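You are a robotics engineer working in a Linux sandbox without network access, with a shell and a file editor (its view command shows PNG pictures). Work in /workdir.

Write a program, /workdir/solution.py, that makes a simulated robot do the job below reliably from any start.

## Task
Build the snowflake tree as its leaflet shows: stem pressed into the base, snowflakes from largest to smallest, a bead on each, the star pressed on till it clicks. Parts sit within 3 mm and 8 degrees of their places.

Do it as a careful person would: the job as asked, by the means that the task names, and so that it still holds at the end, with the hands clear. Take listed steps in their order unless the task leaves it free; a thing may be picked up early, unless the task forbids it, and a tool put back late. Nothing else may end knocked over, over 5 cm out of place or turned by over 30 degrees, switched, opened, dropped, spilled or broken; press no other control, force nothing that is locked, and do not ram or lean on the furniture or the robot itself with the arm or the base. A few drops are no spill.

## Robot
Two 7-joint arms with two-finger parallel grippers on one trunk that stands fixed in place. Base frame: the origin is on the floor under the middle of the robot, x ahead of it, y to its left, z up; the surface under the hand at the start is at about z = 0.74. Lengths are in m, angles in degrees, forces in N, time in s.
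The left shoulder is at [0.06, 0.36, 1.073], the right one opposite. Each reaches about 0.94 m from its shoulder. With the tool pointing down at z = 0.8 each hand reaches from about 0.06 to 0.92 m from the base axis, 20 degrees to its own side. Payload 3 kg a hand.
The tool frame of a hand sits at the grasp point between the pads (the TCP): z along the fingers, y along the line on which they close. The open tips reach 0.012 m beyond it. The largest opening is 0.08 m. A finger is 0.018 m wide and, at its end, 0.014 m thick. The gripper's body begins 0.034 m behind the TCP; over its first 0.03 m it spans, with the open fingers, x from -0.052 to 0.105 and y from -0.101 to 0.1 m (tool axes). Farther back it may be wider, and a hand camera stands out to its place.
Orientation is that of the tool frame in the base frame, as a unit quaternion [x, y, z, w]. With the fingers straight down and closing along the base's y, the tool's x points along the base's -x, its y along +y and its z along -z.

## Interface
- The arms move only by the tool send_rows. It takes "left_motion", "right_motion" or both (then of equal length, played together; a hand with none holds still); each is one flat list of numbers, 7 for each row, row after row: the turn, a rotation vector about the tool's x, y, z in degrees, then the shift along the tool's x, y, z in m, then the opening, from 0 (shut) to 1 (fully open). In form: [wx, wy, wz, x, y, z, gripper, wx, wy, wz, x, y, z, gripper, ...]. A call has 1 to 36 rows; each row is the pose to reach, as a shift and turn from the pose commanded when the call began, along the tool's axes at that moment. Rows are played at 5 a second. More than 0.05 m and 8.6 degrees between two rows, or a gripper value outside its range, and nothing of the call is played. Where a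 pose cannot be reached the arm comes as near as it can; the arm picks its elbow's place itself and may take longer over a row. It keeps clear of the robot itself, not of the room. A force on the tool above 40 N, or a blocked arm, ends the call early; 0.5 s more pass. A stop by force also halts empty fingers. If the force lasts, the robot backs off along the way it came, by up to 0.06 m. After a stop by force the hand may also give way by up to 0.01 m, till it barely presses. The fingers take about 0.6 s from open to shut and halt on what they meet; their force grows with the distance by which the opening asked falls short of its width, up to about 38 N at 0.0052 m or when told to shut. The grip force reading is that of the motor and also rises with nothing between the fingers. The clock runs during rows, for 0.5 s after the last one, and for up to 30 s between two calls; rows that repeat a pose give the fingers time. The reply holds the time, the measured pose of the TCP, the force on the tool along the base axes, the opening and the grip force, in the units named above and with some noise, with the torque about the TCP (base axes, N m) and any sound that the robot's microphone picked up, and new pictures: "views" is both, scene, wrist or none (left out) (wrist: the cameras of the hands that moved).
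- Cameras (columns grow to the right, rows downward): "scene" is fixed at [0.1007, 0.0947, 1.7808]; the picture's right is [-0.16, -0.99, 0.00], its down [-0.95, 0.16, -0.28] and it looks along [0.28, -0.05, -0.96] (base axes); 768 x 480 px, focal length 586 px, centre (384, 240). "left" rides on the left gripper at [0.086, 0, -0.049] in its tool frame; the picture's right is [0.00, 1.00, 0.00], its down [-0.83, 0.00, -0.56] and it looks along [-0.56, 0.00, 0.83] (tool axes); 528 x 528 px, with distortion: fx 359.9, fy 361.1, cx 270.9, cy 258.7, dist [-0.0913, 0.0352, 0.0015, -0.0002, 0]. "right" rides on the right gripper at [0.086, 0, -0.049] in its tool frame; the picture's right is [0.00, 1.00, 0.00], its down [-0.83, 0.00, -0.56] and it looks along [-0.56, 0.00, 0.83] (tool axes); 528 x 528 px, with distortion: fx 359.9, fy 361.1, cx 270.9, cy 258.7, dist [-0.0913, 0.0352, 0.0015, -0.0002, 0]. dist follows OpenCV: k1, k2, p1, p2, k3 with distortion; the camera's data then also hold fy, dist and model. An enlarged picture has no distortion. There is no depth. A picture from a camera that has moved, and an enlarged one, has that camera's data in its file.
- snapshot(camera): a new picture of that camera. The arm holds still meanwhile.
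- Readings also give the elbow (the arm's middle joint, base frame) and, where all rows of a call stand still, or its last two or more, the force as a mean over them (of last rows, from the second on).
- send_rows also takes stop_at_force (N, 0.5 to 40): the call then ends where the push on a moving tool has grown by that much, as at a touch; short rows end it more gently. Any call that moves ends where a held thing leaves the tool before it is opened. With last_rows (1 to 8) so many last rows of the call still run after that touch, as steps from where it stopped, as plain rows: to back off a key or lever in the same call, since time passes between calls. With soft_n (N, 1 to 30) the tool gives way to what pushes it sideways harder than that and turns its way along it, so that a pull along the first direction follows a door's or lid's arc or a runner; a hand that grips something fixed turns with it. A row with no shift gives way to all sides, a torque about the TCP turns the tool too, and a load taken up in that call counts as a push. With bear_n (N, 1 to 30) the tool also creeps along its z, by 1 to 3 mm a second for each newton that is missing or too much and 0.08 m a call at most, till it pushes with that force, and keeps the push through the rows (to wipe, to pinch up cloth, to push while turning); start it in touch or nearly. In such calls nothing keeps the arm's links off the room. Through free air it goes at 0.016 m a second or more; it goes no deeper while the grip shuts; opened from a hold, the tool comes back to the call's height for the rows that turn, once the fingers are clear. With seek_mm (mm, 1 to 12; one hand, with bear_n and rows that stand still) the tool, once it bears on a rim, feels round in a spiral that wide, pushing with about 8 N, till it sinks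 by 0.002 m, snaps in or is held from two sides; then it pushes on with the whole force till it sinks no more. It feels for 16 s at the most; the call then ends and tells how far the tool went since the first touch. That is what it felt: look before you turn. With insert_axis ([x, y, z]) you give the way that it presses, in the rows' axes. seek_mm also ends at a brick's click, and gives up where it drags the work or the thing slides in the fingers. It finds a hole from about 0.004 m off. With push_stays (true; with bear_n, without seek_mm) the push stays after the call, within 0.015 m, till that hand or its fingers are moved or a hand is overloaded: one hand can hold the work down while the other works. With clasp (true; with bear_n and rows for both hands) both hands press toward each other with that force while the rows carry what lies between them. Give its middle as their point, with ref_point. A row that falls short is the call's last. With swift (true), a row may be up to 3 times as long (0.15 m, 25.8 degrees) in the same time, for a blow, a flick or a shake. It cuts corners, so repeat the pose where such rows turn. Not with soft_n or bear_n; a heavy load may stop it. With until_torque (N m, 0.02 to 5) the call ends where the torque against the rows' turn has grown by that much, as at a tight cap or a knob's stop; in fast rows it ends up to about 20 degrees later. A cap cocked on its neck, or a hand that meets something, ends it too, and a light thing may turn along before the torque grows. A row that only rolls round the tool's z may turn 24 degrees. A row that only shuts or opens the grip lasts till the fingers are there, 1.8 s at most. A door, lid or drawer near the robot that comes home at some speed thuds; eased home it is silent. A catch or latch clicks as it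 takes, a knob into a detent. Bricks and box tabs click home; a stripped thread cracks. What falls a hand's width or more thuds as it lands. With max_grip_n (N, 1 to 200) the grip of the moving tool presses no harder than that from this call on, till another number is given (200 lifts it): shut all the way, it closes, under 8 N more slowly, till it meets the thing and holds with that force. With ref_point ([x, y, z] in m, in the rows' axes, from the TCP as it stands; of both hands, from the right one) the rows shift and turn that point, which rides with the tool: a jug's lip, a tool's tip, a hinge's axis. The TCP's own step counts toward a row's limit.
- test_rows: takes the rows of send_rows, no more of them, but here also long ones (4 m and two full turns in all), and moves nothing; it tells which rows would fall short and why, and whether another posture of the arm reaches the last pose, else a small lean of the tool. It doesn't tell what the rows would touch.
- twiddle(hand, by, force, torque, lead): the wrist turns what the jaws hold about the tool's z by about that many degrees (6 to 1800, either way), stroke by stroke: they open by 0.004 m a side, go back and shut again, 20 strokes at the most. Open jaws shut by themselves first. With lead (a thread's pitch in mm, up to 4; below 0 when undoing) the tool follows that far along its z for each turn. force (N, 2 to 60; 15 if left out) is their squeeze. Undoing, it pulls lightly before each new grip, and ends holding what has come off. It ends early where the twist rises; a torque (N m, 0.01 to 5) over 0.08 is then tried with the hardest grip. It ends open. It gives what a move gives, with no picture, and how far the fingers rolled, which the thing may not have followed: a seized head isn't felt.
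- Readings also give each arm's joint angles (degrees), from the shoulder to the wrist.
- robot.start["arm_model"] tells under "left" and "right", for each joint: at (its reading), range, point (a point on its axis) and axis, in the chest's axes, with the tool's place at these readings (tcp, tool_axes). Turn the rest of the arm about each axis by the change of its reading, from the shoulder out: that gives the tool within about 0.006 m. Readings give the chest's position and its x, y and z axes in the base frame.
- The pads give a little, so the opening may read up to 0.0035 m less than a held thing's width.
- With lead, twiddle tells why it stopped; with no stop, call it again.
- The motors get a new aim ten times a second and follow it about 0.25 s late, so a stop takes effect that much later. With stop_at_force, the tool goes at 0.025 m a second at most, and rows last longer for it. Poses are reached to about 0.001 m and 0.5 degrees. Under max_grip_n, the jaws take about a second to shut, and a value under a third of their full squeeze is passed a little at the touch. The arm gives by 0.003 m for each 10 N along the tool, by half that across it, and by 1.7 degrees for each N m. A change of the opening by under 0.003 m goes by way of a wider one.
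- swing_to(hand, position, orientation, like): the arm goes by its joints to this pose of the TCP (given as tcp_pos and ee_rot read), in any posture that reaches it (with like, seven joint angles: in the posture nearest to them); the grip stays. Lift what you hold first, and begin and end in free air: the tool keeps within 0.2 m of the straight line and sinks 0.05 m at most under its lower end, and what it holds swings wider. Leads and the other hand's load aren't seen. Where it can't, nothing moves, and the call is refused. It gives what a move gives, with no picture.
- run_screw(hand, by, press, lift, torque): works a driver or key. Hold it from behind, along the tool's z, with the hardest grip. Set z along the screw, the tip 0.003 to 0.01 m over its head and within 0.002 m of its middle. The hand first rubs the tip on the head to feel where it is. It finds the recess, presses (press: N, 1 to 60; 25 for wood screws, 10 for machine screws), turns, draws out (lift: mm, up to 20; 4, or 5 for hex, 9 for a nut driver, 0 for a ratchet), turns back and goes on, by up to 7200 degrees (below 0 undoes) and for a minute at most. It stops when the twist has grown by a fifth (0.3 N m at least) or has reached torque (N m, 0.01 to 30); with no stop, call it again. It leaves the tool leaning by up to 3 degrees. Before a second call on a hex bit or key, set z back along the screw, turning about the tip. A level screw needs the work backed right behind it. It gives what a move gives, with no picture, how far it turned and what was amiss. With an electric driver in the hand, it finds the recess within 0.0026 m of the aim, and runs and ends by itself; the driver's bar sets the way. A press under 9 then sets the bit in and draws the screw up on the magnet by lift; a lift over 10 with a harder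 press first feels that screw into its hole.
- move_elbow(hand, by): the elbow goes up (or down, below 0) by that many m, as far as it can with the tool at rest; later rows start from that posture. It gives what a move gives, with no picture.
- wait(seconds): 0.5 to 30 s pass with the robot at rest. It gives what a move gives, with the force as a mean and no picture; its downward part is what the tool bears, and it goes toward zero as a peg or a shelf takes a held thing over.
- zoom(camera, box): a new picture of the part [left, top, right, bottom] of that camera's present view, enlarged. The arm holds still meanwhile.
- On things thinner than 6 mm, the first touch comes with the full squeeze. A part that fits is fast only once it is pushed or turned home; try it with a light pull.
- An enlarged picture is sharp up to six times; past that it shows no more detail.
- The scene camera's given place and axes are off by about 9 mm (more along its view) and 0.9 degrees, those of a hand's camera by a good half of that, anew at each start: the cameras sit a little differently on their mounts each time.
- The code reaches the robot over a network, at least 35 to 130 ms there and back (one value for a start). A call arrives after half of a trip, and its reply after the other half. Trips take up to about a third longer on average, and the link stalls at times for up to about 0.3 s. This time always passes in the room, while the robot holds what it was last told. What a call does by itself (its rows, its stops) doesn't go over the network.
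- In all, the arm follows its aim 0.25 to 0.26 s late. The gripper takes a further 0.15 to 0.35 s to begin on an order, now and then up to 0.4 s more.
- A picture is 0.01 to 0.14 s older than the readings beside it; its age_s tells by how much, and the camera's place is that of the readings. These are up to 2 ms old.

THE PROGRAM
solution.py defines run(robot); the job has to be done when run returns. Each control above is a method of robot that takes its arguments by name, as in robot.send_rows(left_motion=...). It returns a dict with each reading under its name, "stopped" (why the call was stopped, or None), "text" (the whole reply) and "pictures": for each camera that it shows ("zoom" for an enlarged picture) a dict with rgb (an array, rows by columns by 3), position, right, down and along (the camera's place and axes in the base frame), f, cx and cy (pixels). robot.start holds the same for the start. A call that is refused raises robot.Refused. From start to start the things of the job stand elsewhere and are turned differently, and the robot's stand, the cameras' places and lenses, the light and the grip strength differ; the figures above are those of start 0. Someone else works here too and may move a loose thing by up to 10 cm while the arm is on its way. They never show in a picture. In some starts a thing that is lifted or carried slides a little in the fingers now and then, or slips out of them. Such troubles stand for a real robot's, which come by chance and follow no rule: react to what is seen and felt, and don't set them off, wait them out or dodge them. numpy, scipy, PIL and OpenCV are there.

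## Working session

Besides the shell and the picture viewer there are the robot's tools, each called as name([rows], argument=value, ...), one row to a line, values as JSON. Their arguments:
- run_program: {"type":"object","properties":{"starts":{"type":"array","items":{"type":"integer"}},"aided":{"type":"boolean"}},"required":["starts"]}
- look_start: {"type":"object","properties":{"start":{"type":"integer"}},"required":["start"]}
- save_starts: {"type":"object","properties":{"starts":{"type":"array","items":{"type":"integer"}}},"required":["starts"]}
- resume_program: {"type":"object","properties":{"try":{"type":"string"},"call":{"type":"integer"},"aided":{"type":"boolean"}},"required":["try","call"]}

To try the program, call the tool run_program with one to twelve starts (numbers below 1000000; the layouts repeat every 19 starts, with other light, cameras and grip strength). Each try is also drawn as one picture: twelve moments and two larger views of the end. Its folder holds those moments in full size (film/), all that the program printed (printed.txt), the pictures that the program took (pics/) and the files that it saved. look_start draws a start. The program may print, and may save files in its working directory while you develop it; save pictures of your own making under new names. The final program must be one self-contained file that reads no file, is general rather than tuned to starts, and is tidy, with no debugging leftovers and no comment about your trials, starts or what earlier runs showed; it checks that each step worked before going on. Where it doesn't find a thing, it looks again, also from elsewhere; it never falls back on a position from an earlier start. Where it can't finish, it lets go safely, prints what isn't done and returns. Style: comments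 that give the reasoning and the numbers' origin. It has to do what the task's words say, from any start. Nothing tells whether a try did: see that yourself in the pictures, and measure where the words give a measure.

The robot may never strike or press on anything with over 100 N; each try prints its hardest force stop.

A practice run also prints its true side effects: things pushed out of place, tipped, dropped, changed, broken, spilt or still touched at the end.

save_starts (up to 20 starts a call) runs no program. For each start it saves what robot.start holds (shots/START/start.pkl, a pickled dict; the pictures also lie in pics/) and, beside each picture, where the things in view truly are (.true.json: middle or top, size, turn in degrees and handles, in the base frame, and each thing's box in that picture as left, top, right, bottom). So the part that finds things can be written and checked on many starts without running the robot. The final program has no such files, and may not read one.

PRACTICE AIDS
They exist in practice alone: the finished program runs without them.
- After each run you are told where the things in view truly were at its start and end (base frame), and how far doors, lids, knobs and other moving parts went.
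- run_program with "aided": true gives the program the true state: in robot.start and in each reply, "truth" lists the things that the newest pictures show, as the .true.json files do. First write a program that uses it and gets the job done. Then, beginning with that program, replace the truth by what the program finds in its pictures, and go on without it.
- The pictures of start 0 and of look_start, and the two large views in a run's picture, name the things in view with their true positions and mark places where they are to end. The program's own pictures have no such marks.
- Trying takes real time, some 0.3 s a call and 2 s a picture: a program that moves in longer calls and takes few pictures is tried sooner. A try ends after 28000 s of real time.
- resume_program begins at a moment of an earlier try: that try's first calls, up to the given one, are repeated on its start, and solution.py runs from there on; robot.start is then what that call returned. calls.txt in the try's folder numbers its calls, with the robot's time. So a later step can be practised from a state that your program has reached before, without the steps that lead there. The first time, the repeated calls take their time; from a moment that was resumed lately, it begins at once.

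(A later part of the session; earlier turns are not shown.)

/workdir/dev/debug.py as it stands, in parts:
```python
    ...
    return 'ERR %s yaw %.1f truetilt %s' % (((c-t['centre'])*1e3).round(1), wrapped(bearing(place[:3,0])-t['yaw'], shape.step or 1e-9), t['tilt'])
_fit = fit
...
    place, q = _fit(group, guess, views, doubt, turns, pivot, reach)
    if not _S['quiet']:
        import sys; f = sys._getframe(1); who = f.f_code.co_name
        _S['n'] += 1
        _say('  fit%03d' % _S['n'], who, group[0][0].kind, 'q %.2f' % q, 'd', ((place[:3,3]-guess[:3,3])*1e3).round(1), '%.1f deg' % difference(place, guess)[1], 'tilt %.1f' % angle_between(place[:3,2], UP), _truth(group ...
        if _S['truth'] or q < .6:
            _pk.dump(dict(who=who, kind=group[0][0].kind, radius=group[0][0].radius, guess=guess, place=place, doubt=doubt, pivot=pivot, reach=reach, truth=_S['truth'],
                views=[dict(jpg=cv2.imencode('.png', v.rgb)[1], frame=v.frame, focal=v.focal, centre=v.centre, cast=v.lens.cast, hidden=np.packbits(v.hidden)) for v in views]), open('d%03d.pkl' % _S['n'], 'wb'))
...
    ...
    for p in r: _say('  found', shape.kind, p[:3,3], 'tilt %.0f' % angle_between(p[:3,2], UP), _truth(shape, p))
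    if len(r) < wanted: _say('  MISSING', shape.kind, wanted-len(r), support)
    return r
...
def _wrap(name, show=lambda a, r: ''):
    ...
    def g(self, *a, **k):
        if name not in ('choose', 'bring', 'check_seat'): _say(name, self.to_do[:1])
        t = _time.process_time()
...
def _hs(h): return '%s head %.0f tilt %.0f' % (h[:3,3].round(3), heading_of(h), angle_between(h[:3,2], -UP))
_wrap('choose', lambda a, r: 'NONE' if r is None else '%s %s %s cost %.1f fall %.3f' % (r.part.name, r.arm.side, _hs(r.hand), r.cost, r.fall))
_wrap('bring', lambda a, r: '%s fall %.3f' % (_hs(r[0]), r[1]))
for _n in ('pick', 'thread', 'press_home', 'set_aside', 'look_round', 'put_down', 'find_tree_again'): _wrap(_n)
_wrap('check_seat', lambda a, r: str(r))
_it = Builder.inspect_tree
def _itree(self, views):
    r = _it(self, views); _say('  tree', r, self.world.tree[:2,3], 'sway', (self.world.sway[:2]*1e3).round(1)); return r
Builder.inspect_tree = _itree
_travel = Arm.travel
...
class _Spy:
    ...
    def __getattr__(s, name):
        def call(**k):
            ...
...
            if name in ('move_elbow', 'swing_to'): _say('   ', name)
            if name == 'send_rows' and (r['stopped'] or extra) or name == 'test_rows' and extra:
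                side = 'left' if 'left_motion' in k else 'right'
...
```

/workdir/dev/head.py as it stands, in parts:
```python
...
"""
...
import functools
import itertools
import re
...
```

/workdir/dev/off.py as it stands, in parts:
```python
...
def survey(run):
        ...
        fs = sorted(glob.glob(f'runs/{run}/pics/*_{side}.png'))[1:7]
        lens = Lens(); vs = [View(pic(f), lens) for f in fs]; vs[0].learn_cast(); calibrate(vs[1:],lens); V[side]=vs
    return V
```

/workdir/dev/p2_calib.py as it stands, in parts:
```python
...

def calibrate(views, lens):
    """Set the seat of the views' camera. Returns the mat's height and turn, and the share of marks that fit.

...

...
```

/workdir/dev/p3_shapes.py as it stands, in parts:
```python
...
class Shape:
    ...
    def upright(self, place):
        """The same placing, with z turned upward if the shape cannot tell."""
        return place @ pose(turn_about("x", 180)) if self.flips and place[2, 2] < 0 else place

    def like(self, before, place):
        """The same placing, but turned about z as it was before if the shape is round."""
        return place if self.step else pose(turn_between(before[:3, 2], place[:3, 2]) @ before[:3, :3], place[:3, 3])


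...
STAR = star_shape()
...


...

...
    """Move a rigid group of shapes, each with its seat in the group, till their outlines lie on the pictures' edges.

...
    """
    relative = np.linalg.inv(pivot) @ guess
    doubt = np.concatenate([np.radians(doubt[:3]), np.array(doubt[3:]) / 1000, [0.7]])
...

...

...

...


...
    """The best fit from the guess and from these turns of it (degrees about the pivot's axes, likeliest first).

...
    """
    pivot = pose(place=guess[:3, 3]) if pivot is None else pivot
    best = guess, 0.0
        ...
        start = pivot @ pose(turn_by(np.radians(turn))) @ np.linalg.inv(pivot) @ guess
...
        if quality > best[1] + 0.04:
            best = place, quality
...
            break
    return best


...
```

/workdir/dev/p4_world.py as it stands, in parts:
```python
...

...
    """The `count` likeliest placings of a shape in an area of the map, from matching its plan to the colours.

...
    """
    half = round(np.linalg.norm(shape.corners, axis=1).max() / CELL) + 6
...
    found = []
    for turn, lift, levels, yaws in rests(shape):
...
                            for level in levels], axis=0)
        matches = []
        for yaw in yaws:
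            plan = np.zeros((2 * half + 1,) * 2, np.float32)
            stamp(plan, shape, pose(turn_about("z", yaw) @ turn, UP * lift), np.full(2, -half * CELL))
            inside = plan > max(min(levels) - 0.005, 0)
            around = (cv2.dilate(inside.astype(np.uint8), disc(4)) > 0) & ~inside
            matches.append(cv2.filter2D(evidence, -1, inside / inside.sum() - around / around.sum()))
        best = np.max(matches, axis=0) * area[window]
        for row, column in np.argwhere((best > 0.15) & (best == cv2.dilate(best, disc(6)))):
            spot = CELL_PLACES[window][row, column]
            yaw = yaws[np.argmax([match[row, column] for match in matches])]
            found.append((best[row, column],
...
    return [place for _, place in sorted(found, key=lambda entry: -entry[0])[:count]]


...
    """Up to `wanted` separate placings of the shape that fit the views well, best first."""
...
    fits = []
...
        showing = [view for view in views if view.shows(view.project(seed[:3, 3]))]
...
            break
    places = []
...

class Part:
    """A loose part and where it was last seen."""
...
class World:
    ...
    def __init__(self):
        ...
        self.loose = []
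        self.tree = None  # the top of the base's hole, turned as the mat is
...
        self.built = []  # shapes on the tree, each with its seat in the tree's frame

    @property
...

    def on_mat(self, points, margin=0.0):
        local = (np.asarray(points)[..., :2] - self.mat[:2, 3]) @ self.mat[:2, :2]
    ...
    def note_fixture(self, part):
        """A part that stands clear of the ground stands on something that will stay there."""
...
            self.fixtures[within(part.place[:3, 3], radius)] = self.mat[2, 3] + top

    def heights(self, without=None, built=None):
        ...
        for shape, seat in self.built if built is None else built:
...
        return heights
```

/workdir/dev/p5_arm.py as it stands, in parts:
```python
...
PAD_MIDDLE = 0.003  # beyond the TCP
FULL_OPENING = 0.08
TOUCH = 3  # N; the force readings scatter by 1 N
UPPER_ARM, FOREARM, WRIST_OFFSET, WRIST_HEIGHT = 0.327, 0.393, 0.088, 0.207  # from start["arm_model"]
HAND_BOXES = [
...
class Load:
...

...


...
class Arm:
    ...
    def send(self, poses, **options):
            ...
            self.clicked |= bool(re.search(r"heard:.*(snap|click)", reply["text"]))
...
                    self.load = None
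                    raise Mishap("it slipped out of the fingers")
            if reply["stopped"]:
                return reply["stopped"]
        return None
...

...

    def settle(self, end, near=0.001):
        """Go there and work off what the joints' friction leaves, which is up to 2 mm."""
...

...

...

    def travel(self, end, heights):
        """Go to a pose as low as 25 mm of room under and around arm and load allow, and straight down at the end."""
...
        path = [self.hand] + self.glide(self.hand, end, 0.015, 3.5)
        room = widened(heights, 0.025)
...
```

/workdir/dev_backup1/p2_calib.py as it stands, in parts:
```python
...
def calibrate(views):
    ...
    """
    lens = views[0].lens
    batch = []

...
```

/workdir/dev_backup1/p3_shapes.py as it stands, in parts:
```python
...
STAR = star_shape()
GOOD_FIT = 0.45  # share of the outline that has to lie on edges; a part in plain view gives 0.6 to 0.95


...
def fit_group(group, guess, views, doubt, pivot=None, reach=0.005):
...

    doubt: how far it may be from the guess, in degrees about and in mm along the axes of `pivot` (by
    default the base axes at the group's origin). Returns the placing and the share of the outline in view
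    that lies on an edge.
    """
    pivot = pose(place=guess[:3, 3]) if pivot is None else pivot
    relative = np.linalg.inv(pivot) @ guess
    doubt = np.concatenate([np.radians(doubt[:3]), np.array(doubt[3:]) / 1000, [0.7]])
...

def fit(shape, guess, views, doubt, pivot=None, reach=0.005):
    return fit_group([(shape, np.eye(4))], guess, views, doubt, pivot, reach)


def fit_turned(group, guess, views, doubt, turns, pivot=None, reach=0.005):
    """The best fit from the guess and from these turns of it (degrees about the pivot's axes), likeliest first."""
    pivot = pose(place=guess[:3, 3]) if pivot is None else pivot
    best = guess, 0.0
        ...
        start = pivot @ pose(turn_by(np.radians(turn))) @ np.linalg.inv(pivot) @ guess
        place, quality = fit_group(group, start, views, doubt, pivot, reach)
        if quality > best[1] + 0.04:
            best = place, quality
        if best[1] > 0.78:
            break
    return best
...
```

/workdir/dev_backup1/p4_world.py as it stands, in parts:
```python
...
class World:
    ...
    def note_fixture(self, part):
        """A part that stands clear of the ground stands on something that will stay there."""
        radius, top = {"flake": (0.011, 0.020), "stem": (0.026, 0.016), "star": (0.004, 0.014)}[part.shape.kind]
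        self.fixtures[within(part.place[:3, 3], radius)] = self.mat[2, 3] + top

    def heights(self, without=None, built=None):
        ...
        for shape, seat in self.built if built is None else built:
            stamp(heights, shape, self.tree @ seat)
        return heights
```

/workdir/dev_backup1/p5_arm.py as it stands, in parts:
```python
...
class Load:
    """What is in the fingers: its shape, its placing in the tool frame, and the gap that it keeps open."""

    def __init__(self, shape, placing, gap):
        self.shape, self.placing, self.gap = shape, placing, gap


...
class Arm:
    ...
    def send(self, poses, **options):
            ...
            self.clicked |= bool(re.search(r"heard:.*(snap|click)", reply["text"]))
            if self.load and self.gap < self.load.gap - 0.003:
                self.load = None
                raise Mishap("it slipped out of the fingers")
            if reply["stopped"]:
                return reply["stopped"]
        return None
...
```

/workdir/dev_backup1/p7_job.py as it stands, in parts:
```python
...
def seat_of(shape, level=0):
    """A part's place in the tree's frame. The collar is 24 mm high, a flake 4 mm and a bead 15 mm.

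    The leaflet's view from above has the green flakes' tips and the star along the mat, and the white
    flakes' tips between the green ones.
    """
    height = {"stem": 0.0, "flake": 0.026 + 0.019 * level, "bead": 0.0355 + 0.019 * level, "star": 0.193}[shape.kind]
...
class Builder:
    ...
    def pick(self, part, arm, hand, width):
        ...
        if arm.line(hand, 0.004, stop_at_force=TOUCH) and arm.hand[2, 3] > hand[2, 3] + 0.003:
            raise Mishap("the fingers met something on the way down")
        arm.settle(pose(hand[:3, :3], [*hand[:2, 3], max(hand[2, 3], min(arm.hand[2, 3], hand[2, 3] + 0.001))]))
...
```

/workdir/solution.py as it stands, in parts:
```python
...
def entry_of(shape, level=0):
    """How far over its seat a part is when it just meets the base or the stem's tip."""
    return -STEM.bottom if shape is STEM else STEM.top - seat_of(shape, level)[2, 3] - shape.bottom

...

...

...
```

```bash
cd /workdir; sed -n 250,450p dev/p7_job.py; cat dev/debug.py; cat dev/off.py dev/t10.py dev/t11.py dev/t14.py
```

```text
        self.world.loose.remove(part)
        if arm.line(shifted(arm.hand, UP * 0.025), 0.005, stop_at_force=12):
            raise Mishap("it does not come free")
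        return True

    def bring(self, arm, target_of, entry, at_tree=True):
        """Hold the load true over its seat, 4 mm above where it starts to engage (`entry` over the seat).

        Returns the hand pose that seats it and how far above that the hand has to stop.
        """
        load = arm.load

        def aim():
            _, hand, fall = target_of().best_hand(arm, load.shape, load.placing, load.gap + 0.001, arm.hand)
            if hand is None:
                raise Mishap("it lies in the fingers so that it cannot be seated")
            return hand, fall

        self.go(arm, shifted(aim()[0], UP * (entry + 0.018)))
        for attempt in range(5):
            points = apply(arm.hand @ load.placing, load.shape.corners * 1.15)
            if load.shape is STEM:  # its foot matters, and the base's hole
                points = points[load.shape.corners[:, 2] < 0.03]
            points = np.vstack([points, points - UP * (0.03 if attempt == 0 else 0.01)])
            views = [arm.look(points)]
            if load.shape is STAR:  # the hand's own camera sees only its edge
                views.append(self.other(arm).look(points))
                arm.hide_in(views[-1], HAND_BOXES)
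            self.inspect_load(arm, views)
            if at_tree and attempt == 0:
                self.inspect_tree(views[:1])
            hand, fall = aim()
            shift, turn = difference(arm.hand @ load.placing, shifted(hand, UP * (entry + 0.004)) @ load.placing)
            if shift < 0.0012 and turn < 2:
                return hand, fall
            if turn > 5:  # a large turn swings the part down, so it is made higher up
                arm.line(shifted(hand, UP * (entry + 0.018)))
            arm.settle(shifted(hand, UP * (entry + 0.004)), 0.0006)
        raise Mishap("it does not stay put in the fingers")

    def let_go(self, arm, above):
        """Open, and draw the hand straight up to that height."""
        arm.set_fingers(min(arm.gap + SLACK, FULL_OPENING))
        arm.line(shifted(arm.hand, UP * max(above - arm.hand[2, 3], 0.0)), 0.015)

    def tree_target(self, shape, level=0):
        seat = seat_of(shape, level)
        # A threaded part may be let go once it is 15 mm down the stem.
        most_fall = 0.002 if shape in (STEM, STAR) else STEM.top - seat[2, 3] - shape.bottom - 0.015
        return Target(self.world.tree @ seat, self.world.heights(), most_fall)

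    def thread(self, arm, level):
        """Thread the load on the stem, take it down as far as the hand can go, let go and check its seat."""
        world, load = self.world, arm.load
        shape, seat = load.shape, seat_of(load.shape, level)
        entry = STEM.top - seat[2, 3] - shape.bottom
        for _ in range(4):
            hand, fall = self.bring(arm, lambda: self.tree_target(shape, level), entry)
            # On the tip it would tilt in the fingers under less force than can be felt, so look as well.
            stopped = arm.line(shifted(hand, UP * (entry - 0.010)), 0.002, stop_at_force=TOUCH)
            shift, turn = self.inspect_load(arm, [arm.look(apply(arm.hand @ load.placing, shape.corners * 1.15))])
            if not stopped and shift < 0.003 and (turn < 5 or shape is BEAD):
                break
            arm.line(shifted(arm.hand, UP * 0.025), 0.005)
        else:
            raise Mishap("it does not go onto the stem")
        hand, fall = self.tree_target(shape, level).best_hand(arm, shape, load.placing, load.gap + 0.001, arm.hand)[1:]
        arm.line(shifted(hand, UP * max(fall, 0.001)), 0.004, stop_at_force=TOUCH + 1)
        self.let_go(arm, world.tree[2, 3] + STEM.top + 0.045)
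        if not self.is_seated(arm, shape, seat):
            raise Mishap("it is not in its seat")

    def is_seated(self, arm, shape, seat):
        """Look whether a flake or bead lies in its seat; if so it counts as built."""
        world = self.world
        place = world.tree @ seat
        view = arm.look(np.vstack([apply(place, shape.corners * 1.15), apply(world.tree, ring(0.01, STEM.top))]))
        place, quality = fit(shape, place, [view], [3, 3, 8, 1, 1, 4], reach=0.006)
        found = np.linalg.inv(world.tree) @ place
        if quality < GOOD_FIT or found[2, 3] - seat[2, 3] > 0.003:
            return False
        world.built.append((shape, pose(found[:3, :3], seat[:3, 3])))
        self.inspect_tree([view])
        return True

    def press_home(self, arm):
        """Press the stem into the base, or the star onto the stem, till it clicks."""
        world, load = self.world, arm.load
        shape = load.shape
        entry = -STEM.bottom if shape is STEM else STEM.top - seat_of(STAR)[2, 3] - STAR.bottom
        for _ in range(4):
            hand, _ = self.bring(arm, lambda: self.tree_target(shape), entry)
            arm.clicked = False
            arm.line(shifted(hand, UP * 0.002), 0.001, stop_at_force=TOUCH + 1)
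            if arm.hand[2, 3] - hand[2, 3] > entry - 0.005:  # on the rim: feel round for the hole
                arm.send([arm.hand] * 5, bear_n=8, seek_mm=3, insert_axis=(-UP @ arm.hand[:3, :3]).tolist())
            if arm.hand[2, 3] - hand[2, 3] < entry - 0.005:
                # The click comes at 8 to 15 N. The arm gives 3 mm for each 10 N, hence the long stroke.
                for force in (16, 24, 32):
                    if not arm.clicked:
                        arm.line(shifted(arm.hand, UP * (hand[2, 3] - 0.012 - arm.hand[2, 3])), 0.0007, stop_at_force=force)
            if arm.clicked:
                break
            arm.line(shifted(hand, UP * (entry + 0.018)), 0.004)
        else:
            raise Mishap("it does not click home")
        self.let_go(arm, world.tree[2, 3] + (STEM.top if shape is STEM else 0.219) + 0.045)
        world.built.append((shape, seat_of(shape)))

    def free_spot(self, near):
        """The nearest place on the mat with room for a hand beside the finished tree."""
        world = self.world
        flat = (abs(world.heights() - world.mat[2, 3]) < 0.001) & ~within(world.tree[:3, 3], 0.11)
        room = ndimage.distance_transform_edt(flat) * CELL
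        costs = np.linalg.norm(CELL_PLACES - near[:2], axis=-1) + 10 * np.maximum(0.045 - room, 0)
        return CELL_PLACES.reshape(-1, 2)[np.argmin(costs)]

    def set_aside(self, part):
        """Move a bead to a free place on the mat."""
        world = self.world
        seat = pose(place=[*self.free_spot(part.place[:3, 3]), world.mat[2, 3] - BEAD.bottom])
        target = Target(seat, world.heights(part), 0.004)
        choice = self.choose([part], target)
        if choice and self.pick(*choice):
            arm = choice[1]
            hand, fall = self.bring(arm, lambda: target, 0.01, at_tree=False)
            arm.line(shifted(hand, UP * max(fall, 0.0005)), 0.002, stop_at_force=TOUCH)
            self.let_go(arm, seat[2, 3] + 0.05)
            world.loose.append(Part(part.name, BEAD, seat))

    def make_room(self):
        """Move the beads that could not be reached beside the finished tree."""
        target = self.tree_target(BEAD, 6)
        for part in [part for part in self.world.loose if part.shape is BEAD]:
            if not self.choose([part], target, FINISHED_TREE):
                self.attempt(part, self.arms, lambda: self.set_aside(part))

    def attempt(self, part, arms, action):
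        """Do it; after a mishap, free the hands and find the part again. True if it went well."""
        try:
            action()
            return True
        except Mishap as mishap:
            print(f"{part.name}: {mishap}")
            raise GiveUp("a mishap")

    def add(self, shape, level=0):
        """Put a part of this shape on the tree."""
        name = self.to_do[0]
        for _ in range(TRIES):
            parts = [part for part in self.world.loose if part.shape is shape]
            if not parts:
                self.search(None)
                continue
            choice = self.choose(parts, self.tree_target(shape, level))
            if choice is None:
                raise GiveUp(f"no hand can bring {name} to the tree")
            part, arm = choice[:2]
            try:
                if not self.pick(*choice):
                    continue
                self.press_home(arm) if shape in (STEM, STAR) else self.thread(arm, level)
                self.to_do.pop(0)
                return
            except Mishap as mishap:
                print(f"{name}: {mishap}")
                if arm.load:
                    raise GiveUp("a mishap")
                self.let_go(arm, arm.hand[2, 3] + 0.05)
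                self.lose_sight_of(part, arm.hand[:3, 3])
        raise GiveUp(f"{name} would not go on")

    def build(self):
        self.survey()
        self.search(None)
        if self.world.tree is None:
            raise GiveUp("the base was not found")
        self.make_room()
        self.add(STEM)
        for level, flake in enumerate(FLAKES):
            self.add(flake, level)
            self.add(BEAD, level)
        self.add(STAR)


def run(robot):
    builder = Builder(robot)
    try:
        builder.build()
        print("The tree is built.")
    except (GiveUp, Mishap, robot.Refused) as reason:
        print(f"Stopped, because {reason}. Not done: {', '.join(builder.to_do)}.")
    for arm in builder.arms:
        builder.park(arm)


# ======================= DEBUG HARNESS (not in the final file)
import time as _time, traceback as _tb, pickle as _pk
np.set_printoptions(precision=4, suppress=True, linewidth=170)
_log = open('log.txt', 'w'); _S = {'n': 0, 'calls': 0, 'truth': [], 't': 0, 'pics': 0, 'quiet': False}
def _say(*a): print('[%d %.0fs]' % (_S['calls'], _S['t']), *a, file=_log, flush=True)
_vinit = View.__init__
def _keep(self, picture, lens):
    _vinit(self, picture, lens); rgb = np.ascontiguousarray(picture['rgb'])
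    if 'dist' in picture: rgb = cv2.undistort(rgb, np.array([[self.focal[0],0,self.centre[0]],[0,self.focal[1],self.centre[1]],[0,0,1]]), np.asarray(picture['dist'],float))
    self.rgb = rgb; self.call = _S['calls']
View.__init__ = _keep
def _draw(view, items, text):
    im = view.rgb[..., ::-1].copy(); im[view.hidden > 0] = im[view.hidden > 0]*.7+np.array([70,0,0])
    for shape, place in items:
        for P, _, _ in contours(shape, place, view):
            for p in view.project(apply(place, P)) if len(P) else []:
                if abs(p).max() < 3000: cv2.circle(im, (int(p[0]*16), int(p[1]*16)), 14, (255,255,0), -1, cv2.LINE_AA, 4)
    cv2.putText(im, text, (3, 520), 0, .6, (0,255,255), 2); return im
def _truth(shape, place):
    c = place[:3,3] + place[:3,2]*{'stem': .0775, 'star': -.005}.get(shape.kind, 0)
    T = [t for t in _S['truth'] if shape.kind in t['name'] and (shape.kind != 'flake' or abs(max(t['size'])-2*shape.radius) < .004)]
    if not T: return ''
    t = min(T, key=lambda t: np.linalg.norm(t['centre']-c))
    return 'ERR %s yaw %.1f truetilt %s' % (((c-t['centre'])*1e3).round(1), wrapped(bearing(place[:3,0])-t['yaw'], shape.step or 1e-9), t['tilt'])
_fit_group = fit_group
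def fit_group(group, guess, views, doubt, pivot=None, reach=0.005):
    place, q = _fit_group(group, guess, views, doubt, pivot, reach)
    if not _S['quiet']:
        import sys; f = sys._getframe(1); who = (f.f_back if f.f_code.co_name == 'fit' else f).f_code.co_name
        _S['n'] += 1
        _say('  fit%03d' % _S['n'], who, group[0][0].kind, 'q %.2f' % q, 'd', ((place[:3,3]-guess[:3,3])*1e3).round(1), '%.1f deg' % difference(place, guess)[1], 'tilt %.1f' % angle_between(place[:3,2], UP), _truth(group[0][0], place))
        if _S['truth']:
            _pk.dump(dict(who=who, kind=group[0][0].kind, radius=group[0][0].radius, guess=guess, place=place, doubt=doubt, pivot=pivot, reach=reach, truth=_S['truth'],
                views=[dict(jpg=cv2.imencode('.png', v.rgb)[1], frame=v.frame, focal=v.focal, centre=v.centre, cast=v.lens.cast, hidden=np.packbits(v.hidden)) for v in views]), open('d%03d.pkl' % _S['n'], 'wb'))
        for i, v in enumerate(views[:2]):
            cv2.imwrite('f%03d%s.jpg' % (_S['n'], 'b'*i), _draw(v, [(s, place@seat) for s, seat in group], '%s c%d q%.2f' % (who, v.call, q)), [1, 85])
    return place, q
_find_all = find_all
def find_all(shape, views, world, area, wanted):
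    _S['quiet'] = True; r = _find_all(shape, views, world, area, wanted); _S['quiet'] = False
    for p in r: _say('  found', shape.kind, p[:3,3], 'tilt %.0f' % angle_between(p[:3,2], UP), _truth(shape, p))
    if len(r) < wanted: _say('  MISSING', shape.kind, wanted-len(r))
    return r
_calibrate = calibrate
def calibrate(views):
    r = _calibrate(views); _say('calib', len(views), np.array(r), views[0].lens.seat[:3,3]*1e3, views[0].lens.cast); return r
def _wrap(name, show=lambda a, r: ''):
    f = getattr(Builder, name)
    def g(self, *a, **k):
        if name not in ('choose', 'bring'): _say(name, self.to_do[:1])
        t = _time.process_time()
        try: r = f(self, *a, **k)
        except Mishap as e: _say('MISHAP in', name, e); raise
        s = show(a, r)
        if s: _say(' ', name, s, 'cpu %.1f' % (_time.process_time()-t))
        return r
    setattr(Builder, name, g)
def _hs(h): return '%s head %.0f tilt %.0f' % (h[:3,3].round(3), heading_of(h), angle_between(h[:3,2], -UP))
_wrap('choose', lambda a, r: 'NONE' if r is None else '%s %s %s' % (r[0].name, r[1].side, _hs(r[2])))
_wrap('bring', lambda a, r: '%s fall %.3f' % (_hs(r[0]), r[1]))
for _n in ('pick', 'thread', 'press_home', 'set_aside', 'search'): _wrap(_n)
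_travel = Arm.travel
def _tr(self, end, heights):
    try: _travel(self, end, heights)
    finally: _say('  travel', self.side, _hs(end), 'J', np.round(self.readings[self.side+'_joint angles']).astype(int), 'model roll %.0f bend %.0f' % self.posture(self.hand)[2:])
Arm.travel = _tr
_survey = Builder.survey
def _sv(self):
    _survey(self); H = self.world.heights()
    cv2.imwrite('heights.png', cv2.applyColorMap((np.sqrt(np.clip((H-.735)/.3,0,1))*255).astype(np.uint8), cv2.COLORMAP_TURBO)[::-1,::-1][:550])
Builder.survey = _sv
class _Spy:
    def __init__(s, robot): s.robot, s.start, s.Refused = robot, robot.start, robot.Refused; _S['truth'] = robot.start.get('truth', [])
    def __getattr__(s, name):
        def call(**k):
            r = getattr(s.robot, name)(**k); _S['calls'] += 1; _S['t'] = r.get('time', _S['t'])
            if r.get('pictures') and 'truth' in r: _S['truth'] = r['truth'] + [t for t in _S['truth'] if 'bead' in t['name'] and all(apart(t['centre'], u['centre']) > .002 for u in r['truth']) or t['name'] not in [u['name'] for u in r['truth']]]
            extra = [l for l in r['text'].split('\n') if l.strip() and not l.startswith(('left_', 'right_', 'chest', 'time', 'truth', 'every row', 'left joints allow', 'right joints allow'))]
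            if name == 'send_rows' and (r['stopped'] or extra) or name == 'test_rows' and extra:
                side = 'left' if 'left_motion' in k else 'right'
                _say('   ', name, side, {a: b for a, b in k.items() if 'motion' not in a}, r.get(side+'_tcp_pos'), r.get(side+'_wrist_force'), r.get(side+'_finger_gap'), r['stopped'], ' | '.join(extra)[:170])
            return r
        return call
_run = run
def run(robot):
    try: _run(_Spy(robot))
    except Exception: _say(_tb.format_exc()); print(_tb.format_exc()[-400:])
    _say('end cpu %.0f' % _time.process_time())
import json, glob, time, sys, os
for f in ('head','p1_pictures','p2_calib','p3_shapes','p4_world'):
    if os.path.exists(f'/workdir/dev/{f}.py'): exec(open(f'/workdir/dev/{f}.py').read())
np.set_printoptions(precision=4, suppress=True, linewidth=170)
def pic(path):
    p = json.load(open(path[:-4]+'.json')); p['rgb'] = cv2.imread(path)[..., ::-1]; return p
def truth(s):
    T={}
    for f in glob.glob(f'/workdir/shots/{s%19}/pics/*.true.json'):
        for t in json.load(open(f))['things']: T[(t['name'],tuple(t['centre']))]=t
    return list(T.values())
def picture_of(view, items, size=400, crop=True):
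    im = view.rgb[..., ::-1].copy(); pts=[]
    for shape, place in items:
        for P,_,_ in contours(shape,place,view):
            if len(P): pts.append(view.project(apply(place,P[::1+len(P)//70])))
    pts=np.vstack(pts); lo,hi=np.clip(pts.min(0),0,528),np.clip(pts.max(0),0,528)
    c=(lo+hi)/2; h=max((hi-lo).max()*.62,20) if crop else 264
    if not crop: c=view.size/2
    k=size/(2*h); M=np.array([[k,0,size/2-k*c[0]],[0,k,size/2-k*c[1]]])
    im[view.hidden>0]=im[view.hidden>0]*.6+np.array([100,0,0])
    im=cv2.warpAffine(im,M,(size,size),flags=cv2.INTER_CUBIC)
    for p in pts@M[:,:2].T+M[:,2]:
        if abs(p).max()<5000: cv2.circle(im,(int(p[0]*16),int(p[1]*16)),12,(255,255,0),-1,cv2.LINE_AA,4)
    return im
def montage(ims, cols, out='/tmp/a.png'):
    ims=list(ims)
    while len(ims)%cols: ims.append(ims[0]*0)
    cv2.imwrite(out,np.vstack([np.hstack(ims[i:i+cols]) for i in range(0,len(ims),cols)]))
_init=View.__init__
def _keep(self,picture,lens):
    _init(self,picture,lens); rgb=np.ascontiguousarray(picture['rgb'])
    if 'dist' in picture: rgb=cv2.undistort(rgb,np.array([[self.focal[0],0,self.centre[0]],[0,self.focal[1],self.centre[1]],[0,0,1]]),np.asarray(picture['dist'],float))
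    self.rgb=rgb
View.__init__=_keep
def survey(run):
    V={}
    for side in ('left','right'):
        fs = sorted(glob.glob(f'runs/{run}/pics/*_{side}.png'))[1:7]
        lens = Lens(); vs = [View(pic(f), lens) for f in fs]; vs[0].learn_cast(); calibrate(vs[1:]); V[side]=vs
    return V
exec(open('/workdir/dev/off.py').read())
for run,s in (('010_start7',7),('010_start9',9)):
    V=survey(run); vs=V['left']+V['right']; W=World(); t0=time.time()
    print(find_mat([vs[0],vs[6]],.752)[:3,3]); W.mat=find_mat(vs,.752); print(W.mat[:3,3],bearing(W.mat[:3,0]))
    W.ground=map_ground(vs,W.mat); print('ground',time.time()-t0); T=truth(s)
    area=W.on_mat(CELL_PLACES,.1)&(W.ground<.78)
    for sh,n in [(BASE,1),(STEM,1),(STAR,1),(BEAD,7)]+[(f,1) for f in FLAKES]:
        t0=time.time(); ps=find_all(sh,vs,W,area,n)
        for p in ps:
            t=min(T,key=lambda t:apart(t['centre'],p[:3,3])); W.loose.append(Part('',sh,p))
            if s==7 or sh in(BEAD,): print(sh.kind,t['name'][:14],((p[:3,3]-t['centre'])*1e3).round(1),'tilt %.0f/%d yaw %.1f'%(angle_between(p[:3,2],UP),t['tilt'],wrapped(bearing(p[:3,0])-t['yaw'],sh.step or 1e-9)),'t %.1f'%(time.time()-t0))
        if len(ps)<n: print('MISSING',sh.kind)
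    H=W.heights(); cv2.imwrite(f'/tmp/h{s}.png',cv2.applyColorMap((np.sqrt(np.clip((H-.735)/.3,0,1))*255).astype(np.uint8),cv2.COLORMAP_TURBO)[::-1,::-1][:450])
montage([cv2.imread('/tmp/h7.png'),cv2.imread('/tmp/h9.png')],2)
exec(open('/workdir/dev/off.py').read())
for f in ('p5_arm','p6_plan','p7_job'): exec(open(f'/workdir/dev/{f}.py').read())
import pickle
class Rob: pass
rob=Rob(); rob.start=pickle.load(open('shots/7/start.pkl','rb')); rob.test_rows=lambda **k:{'text':''}
B=Builder(rob)
for a in B.arms:
    w,f,st,roll,bend=a.posture(a.hand); print(a.side,a.middle_roll,w,st,roll,bend,rob.start[a.side+'_joint angles'],np.array(rob.start['arm_model'][a.side]['point'][5])+[0,0,1.073],len(a.body),len(a.forearm))
V=survey('010_start7'); vs=V['left']+V['right']; W=B.world
W.mat=find_mat(vs,.752); W.ground=map_ground(vs,W.mat)
B.unfound=([("base", BASE), ("stem", STEM), ("star", STAR)] + [("bead", BEAD)] * 7+ [(f"flake {level + 1}", flake) for level, flake in enumerate(FLAKES)])
B.find_in(vs,W.on_mat(CELL_PLACES,.15)); print(B.unfound)
for p in W.loose:
    if p.shape is not BEAD: W.note_fixture(p)
pickle.dump((W.mat,W.ground,W.fixtures,W.tree,[(p.name,p.place) for p in W.loose]),open('/tmp/w7.pkl','wb'))
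def hs(h): return '%s head %.0f tilt %.0f' % (h[:3,3].round(3), heading_of(h), angle_between(h[:3,2], -UP))
for p in W.loose:
    lev=FLAKES.index(p.shape) if p.shape in FLAKES else 0
    W.built=FINISHED_TREE[:1] if p.shape is STEM else FINISHED_TREE[:2+lev+(p.shape is BEAD)+7*(p.shape is STAR)]
    t=time.time(); T=B.tree_target(p.shape,lev); r=plans(B.arms,p,W.heights(p),T)
    print(p.name,'%.1fs'%(time.time()-t),*( ['cost %.1f'%r[0][0],r[0][1].side,hs(r[0][2]),'->',hs(r[0][4]),'fall %.3f'%T.best_hand(r[0][1],p.shape,np.linalg.inv(r[0][2])@p.place,r[0][3],r[0][2])[2]] if r else ['NONE',p.place[:3,3]]))
for ox,oy in ((0,0),(.25,0),(.2,-.15),(0,.05)):
  for a in B.arms:
    out=[]
    for (ah,asd),d,h,l in SURVEY:
        v=B.viewpoint(a,np.array([.45+ox+ah,.02+oy+asd*a.sign,.752]),d,h*a.sign,l); out.append('None' if v is None else '%s %.1f'%(v[:3,3].round(2),a.strain(v)))
    aim=np.array([.49+ox,.02+oy,.924]); sight=aim-(a.shoulder+[.33,.15*a.sign,.02]); v=B.viewpoint(a,aim,np.linalg.norm(sight),bearing(-sight),34-angle_between(unit(sight),-UP))
    print(ox,oy,a.side,*out,'park',None if v is None else (v[:3,3].round(2),np.round(a.posture(v)[2:],2)))
exec(open('/workdir/dev/off.py').read())
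import pickle
def load_view(d):
    rgb=cv2.imdecode(d['jpg'],1); L=Lens(); L.cast=d['cast']; F=d['frame']
    v=View(dict(rgb=rgb,right=F[:3,0],down=F[:3,1],along=F[:3,2],position=F[:3,3],f=d['focal'][0],fy=d['focal'][1],cx=d['centre'][0]+.5,cy=d['centre'][1]+.5),L)
    v.hidden=np.unpackbits(d['hidden'])[:v.light.size].reshape(v.light.shape); return v
def cases(who,kind,runs='*'):
    seen=set()
    for f in sorted(glob.glob(f'runs/{runs}/d*.pkl')):
        d=pickle.load(open(f,'rb')); key=d['views'][0]['frame'].tobytes()
        if d['who']==who and d['kind']==kind and key not in seen:
            seen.add(key); d['file']=f; d['V']=[load_view(v) for v in d['views']]
            T=[t for t in d['truth'] if kind in t['name']]; d['true']=min(T,key=lambda t:np.linalg.norm(t['centre']-d['guess'][:3,3])) if T else None
            yield d
if __name__=='__main__' and 't14' in sys.argv[0]:
  rng=np.random.default_rng(0); ims=[]
  for d in cases('inspect_load','bead'):
    t=d['true']
    if t['tilt']>5: continue
    T=pose(place=t['centre']); pv=d['pivot']; out=[]
    for k,(ang,sh) in enumerate([(0,0),(0,2),(0,-2),(12,1),(-12,1),(25,2),(-25,-2),(0,4),(0,-4)]):
        g=shifted(pose(turn_by(pv[:3,1]*np.radians(ang)),T[:3,3]),pv[:3,:3]@np.array([.83,0,.56])*sh/1e3)
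        p,q=fit_turned([(BEAD,np.eye(4))],g,d['V'],[4,8,4,1.5,1,1.5],[(0,11*k,0) for k in (1,-1,2,-2,3,-3)],pose(pv[:3,:3],g[:3,3]),.006); out.append('%.1f/%.0f/%.2f'%(apart(p[:3,3],T[:3,3])*1e3,angle_between(p[:3,2],UP),q))
        if k==0: ims.append(picture_of(d['V'][0],[(BEAD,p)],250))
    print(d['file'][-20:-4],t['tilt'],*out)
  montage(ims,6)
```

View /workdir/start0/pics/000_scene.png

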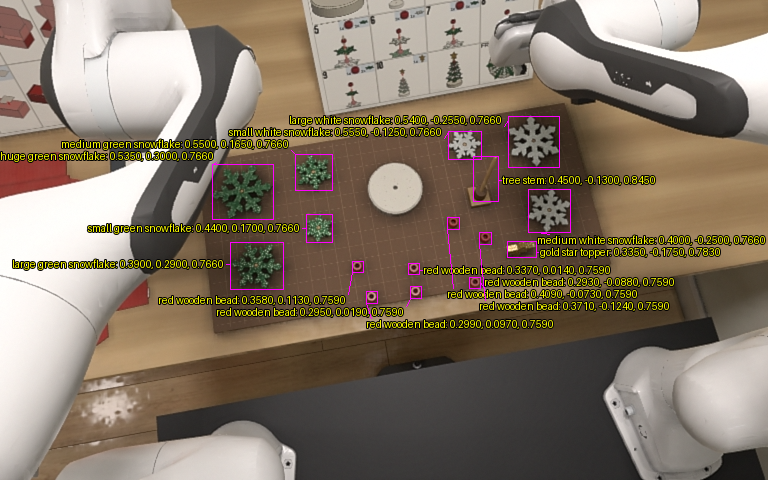

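```bash
cd /workdir; cp -r dev dev_backup1; cat > /tmp/e.py <<'EOF'
exec(open('dev/ed.py').read())
edit('head.py',("import functools\n","import collections\nimport functools\n"))
# ---- p3
edit('p3_shapes.py',
 ("""def fit(shape, guess, views, doubt, pivot=None, reach=0.005):
    return fit_group([(shape, np.eye(4))], guess, views, doubt, pivot, reach)


def fit_turned(group, guess, views, doubt, turns, pivot=None, reach=0.005):""",
  """def alone(shape):
    return [(shape, np.eye(4))]


def fit(group, guess, views, doubt, turns=(), pivot=None, reach=0.005):"""),
 ("def fit_group(group, guess, views, doubt, pivot=None, reach=0.005):","def fit_once(group, guess, views, doubt, pivot, reach):"),
 ("""    doubt: how far it may be from the guess, in degrees about and in mm along the axes of `pivot` (by
    default the base axes at the group's origin). Returns the placing and the share of the outline in view
    that lies on an edge.
    \"\"\"
    pivot = pose(place=guess[:3, 3]) if pivot is None else pivot
""","""    doubt: how far it may be from the guess, in degrees about and in mm along the axes of `pivot`.
    Returns the placing and the share of the outline in view that lies on an edge.
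    \"\"\"
"""),
 ("""    \"\"\"The best fit from the guess and from these turns of it (degrees about the pivot's axes), likeliest first.\"\"\"
""","""    \"\"\"The best fit from the guess and from these turns of it (degrees about the pivot's axes, likeliest first).

    The pivot is by default the base's axes at the group's origin.
    \"\"\"
"""),
 ("place, quality = fit_group(group, start, views, doubt, pivot, reach)","place, quality = fit_once(group, start, views, doubt, pivot, reach)"),
 ("        if best[1] > 0.78:\n","        if best[1] > PLAIN_FIT:\n"),
 ("GOOD_FIT = 0.45  # share of the outline that has to lie on edges; a part in plain view gives 0.6 to 0.95\n",
  "# Shares of an outline that lie on edges: a part in view gives 0.6 to 0.95, chance up to 0.35.\nGOOD_FIT, PLAIN_FIT = 0.45, 0.8\n"),
)
# ---- p4
between('p4_world.py','def sightings(','class Part:','''def sightings(shape, views, world, area, count, support=0.0):
    """The `count` likeliest placings of a shape in an area of the map, from matching its plan to the colours.

    support: the height over the mat of what it lies on.
    """
    half = round(np.linalg.norm(shape.corners, axis=1).max() / CELL) + 6
    window = tuple(slice(max(cells.min() - half, 0), cells.max() + half) for cells in np.nonzero(area))
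    found = []
    for turn, lift, levels, yaws in rests(shape):
        evidence = np.mean([agreement(views, shape.colour, world.mat[2, 3] + support + level)[window]
                            for level in levels], axis=0)
        matches = []
        for yaw in yaws:
            plan = np.zeros((2 * half + 1,) * 2, np.float32)
            stamp(plan, shape, pose(turn_about("z", yaw) @ turn, UP * lift), np.full(2, -half * CELL))
            inside = plan > max(min(levels) - 0.005, 0)
            around = (cv2.dilate(inside.astype(np.uint8), disc(4)) > 0) & ~inside
            matches.append(cv2.filter2D(evidence, -1, inside / inside.sum() - around / around.sum()))
        best = np.max(matches, axis=0) * area[window]
        for row, column in np.argwhere((best > 0.15) & (best == cv2.dilate(best, disc(6)))):
            spot = CELL_PLACES[window][row, column]
            yaw = yaws[np.argmax([match[row, column] for match in matches])]
            found.append((best[row, column],
                          pose(turn_about("z", yaw) @ turn, [*spot, world.level_at(spot) + support + lift])))
    return [place for _, place in sorted(found, key=lambda entry: -entry[0])[:count]]


def find_all(shape, views, world, area, wanted, support=0.0):
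    """Up to `wanted` separate placings of the shape that fit the views well, best first."""
    # A bead's plan says nothing about its axis; other parts may be propped up on something.
    turns = tilts(45, 90) if shape is BEAD else tilts(15) if support else ()
    fits = []
    for seed in sightings(shape, views, world, area, wanted + 3, support):
        showing = [view for view in views if view.shows(view.project(seed[:3, 3]))]
        fits.append(fit(alone(shape), seed, showing, [20, 20, 20, 5, 5, 6], turns))
        if wanted == 1 and fits[-1][1] > PLAIN_FIT:
            break
    places = []
    for place, quality in sorted(fits, key=lambda entry: -entry[1]):
        if (quality > GOOD_FIT and area[cell_of(place[:3, 3])]
                and all(difference(place, other)[0] > 0.015 for other in places)):
            places.append(world.rested(shape, shape.upright(place)))
    return places[:wanted]


''')
edit('p4_world.py',
 ("""        self.tree = None  # the top of the base's hole, turned as the mat is
""","""        self.tree = None  # the top of the base's hole, turned as the mat is
        self.sway = np.zeros(3)  # how far the stem's tip is off the upright: it has a degree of play in the base
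"""),
 ("""    def on_mat(self, points, margin=0.0):""","""    @property
    def swayed_tree(self):
        return pose(turn_between(UP, unit(UP * STEM.top + self.sway)) @ self.tree[:3, :3], self.tree[:3, 3])

    def on_mat(self, points, margin=0.0):"""),
 ("""        radius, top = {"flake": (0.011, 0.020), "stem": (0.026, 0.016), "star": (0.004, 0.014)}[part.shape.kind]
        self.fixtures[within(part.place[:3, 3], radius)] = self.mat[2, 3] + top
""","""        sizes = {"flake": (0.011, 0.020), "stem": (0.026, 0.016), "star": (0.004, 0.014)}  # radius and height
        if part.shape.kind in sizes and part.place[2, 3] > self.mat[2, 3] + 0.012:
            radius, top = sizes[part.shape.kind]
            self.fixtures[within(part.place[:3, 3], radius)] = self.mat[2, 3] + top
"""),
 ("stamp(heights, shape, self.tree @ seat)","stamp(heights, shape, self.swayed_tree @ seat)"),
)
# ---- p5
edit('p5_arm.py',
 ("FULL_OPENING = 0.08\n","FULL_OPENING = 0.08\nTOUCH = 3  # N; the force readings scatter by 1 N\n"),
 ('''    """What is in the fingers: its shape, its placing in the tool frame, and the gap that it keeps open."""

    def __init__(self, shape, placing, gap):
        self.shape, self.placing, self.gap = shape, placing, gap
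''','''    """What is in the fingers: its shape, its placing in the tool frame, its width, and where the hand took it."""

    def __init__(self, shape, placing, gap, taken_at):
        self.shape, self.placing, self.gap, self.taken_at = shape, placing, gap, taken_at
'''),
 ("""            if self.load and self.gap < self.load.gap - 0.003:
                self.load = None
                raise Mishap("it slipped out of the fingers")
            if reply["stopped"]:
""","""            if self.load and (reply["stopped"] or self.gap < self.load.gap - 0.002):
                self.readings.update(self.robot.wait(seconds=1))  # empty fingers take a second to shut
                self.load.gap = self.gap
                if self.gap < 0.002:
                    self.load = None
                    raise Mishap("it slipped out of the fingers")
            if reply["stopped"]:
"""),
 ('''    def settle(self, end, near=0.001):''','''    def feel_to(self, end, step):
        """A straight move that ends at a touch; one that is not felt again at a second go was only noise."""
        return self.line(end, step, stop_at_force=TOUCH) and self.line(end, step, stop_at_force=TOUCH)

    def settle(self, end, near=0.001):'''),
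 ('''    def travel(self, end, heights):
        """Go to a pose as low as 25 mm of room under and around arm and load allow, and straight down at the end."""
''','''    def raise_elbow(self):
        """The elbow creeps sideways from move to move, and the posture model holds only while it is up."""
        sideways = unit(np.cross(UP, self.posture(self.hand)[0][:3, 3] - self.shoulder))
        if abs(sideways @ (self.readings[self.side + "_elbow"] - self.shoulder)) > 0.05:
            self.readings.update(self.robot.move_elbow(hand=self.side, by=0.3))

    def unwind(self):
        """Under an upright upper arm the first and third joints wind up against each other; undo that in free air."""
        angles = self.side + "_joint angles"
        if abs(self.readings[angles][0]) > 70 and not self.load:
            with contextlib.suppress(self.robot.Refused):
                self.readings.update(self.robot.swing_to(
                    hand=self.side, position=self.readings[self.side + "_tcp_pos"],
                    orientation=self.readings[self.side + "_ee_rot"], like=self.robot.start[angles]))

    def travel(self, end, heights):
        """Go to a pose as low as 25 mm of room under and around arm and load allow, and straight down at the end."""
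        self.raise_elbow()
'''),
)
edit('head.py',("import functools\n","import contextlib\nimport functools\n"))
EOF
python /tmp/e.py
cat > dev/p6_plan.py <<'EOF'
# ------------------------------------------------------------------ choosing grips

SLACK = 0.010  # the fingers open this much wider than the part
TIP_ROOM = 0.002  # kept between the hand and what is under it
QUIET_FALL = 0.075  # a part may slide this far down the stem without a thud

Plan = collections.namedtuple("Plan", "cost part arm hand width end fall")


def grips(shape, place):
    """Hand poses with the middle of the pads on the part, each with the width held and a cost for awkwardness."""
    if shape.kind == "flake":
        # The pads meet the outer corners of two neighbouring diamonds and stay outside the branches, which
        # end at 0.42 of the radius. The hub then lies clear of the palm and in plain view of the camera.
        # Only a hand that is turned round and leans outward can reach a flake that is low on the stem.
        for notch, (way, lean, cost) in itertools.product(range(30, 360, 60), ((180, 0, 0), (180, 15, 3), (0, -30, 20))):
            pads = towards(notch) * (0.5 * shape.radius + 0.009) + UP * 0.003
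            yield place @ pose(hand_turn(notch + way, lean), pads), 1.08 * shape.radius, cost
        return
    # Where along its axis it is held, and how wide it is there. A standing stem's tip stays 16 mm short of the
    # palm; a lying one is clear of the mat nearer its collar. A lying star is taken by its side points.
    lying = abs(place[2, 2]) < 0.5
    along, width = {"bead": (0.0, 0.021), "stem": (0.09 if lying else 0.149, 0.007),
                    "star": (0.008, 0.0495) if lying else (0.0, 0.012)}[shape.kind]
    if shape is STAR and not lying:
        headings = [(bearing(place[:3, 0]) + way, 0) for way in (0, 180)]
    elif abs(place[2, 2]) > 0.97:
        headings = [(way, 0) for way in range(0, 360, 15)]
    else:  # the pads have to close across the axis; a bead is round enough to allow for a little less
        headings = [(bearing(place[:3, 2]) + way + skew, abs(skew) / 5)
                    for way in (0, 180) for skew in ((0, -15, 15) if shape is BEAD else (0,))]
    # Off the pads' middle, the fingers fit beside the mat's edge or the leaflet's foot.
    for (heading, cost), lean, aside in itertools.product(headings, (0, 17, -15, 34, -30), (0, -0.003, 0.003)):
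        yield (pose(hand_turn(heading, lean), apply(place, UP * along) + towards(heading) * aside), width,
               cost + abs(lean) / 12 + abs(aside) * 500)


class Room:
    """A height map with the margins that a hand needs at rest (2 mm) and would like to have (12 mm)."""

    def __init__(self, heights):
        self.tight, self.easy = widened(heights, 0.002), widened(heights, 0.012)


class Target:
    """Where a part is to go, the map of what it meets there, and how far from there it may be let go."""

    def __init__(self, seat, heights, most_fall):
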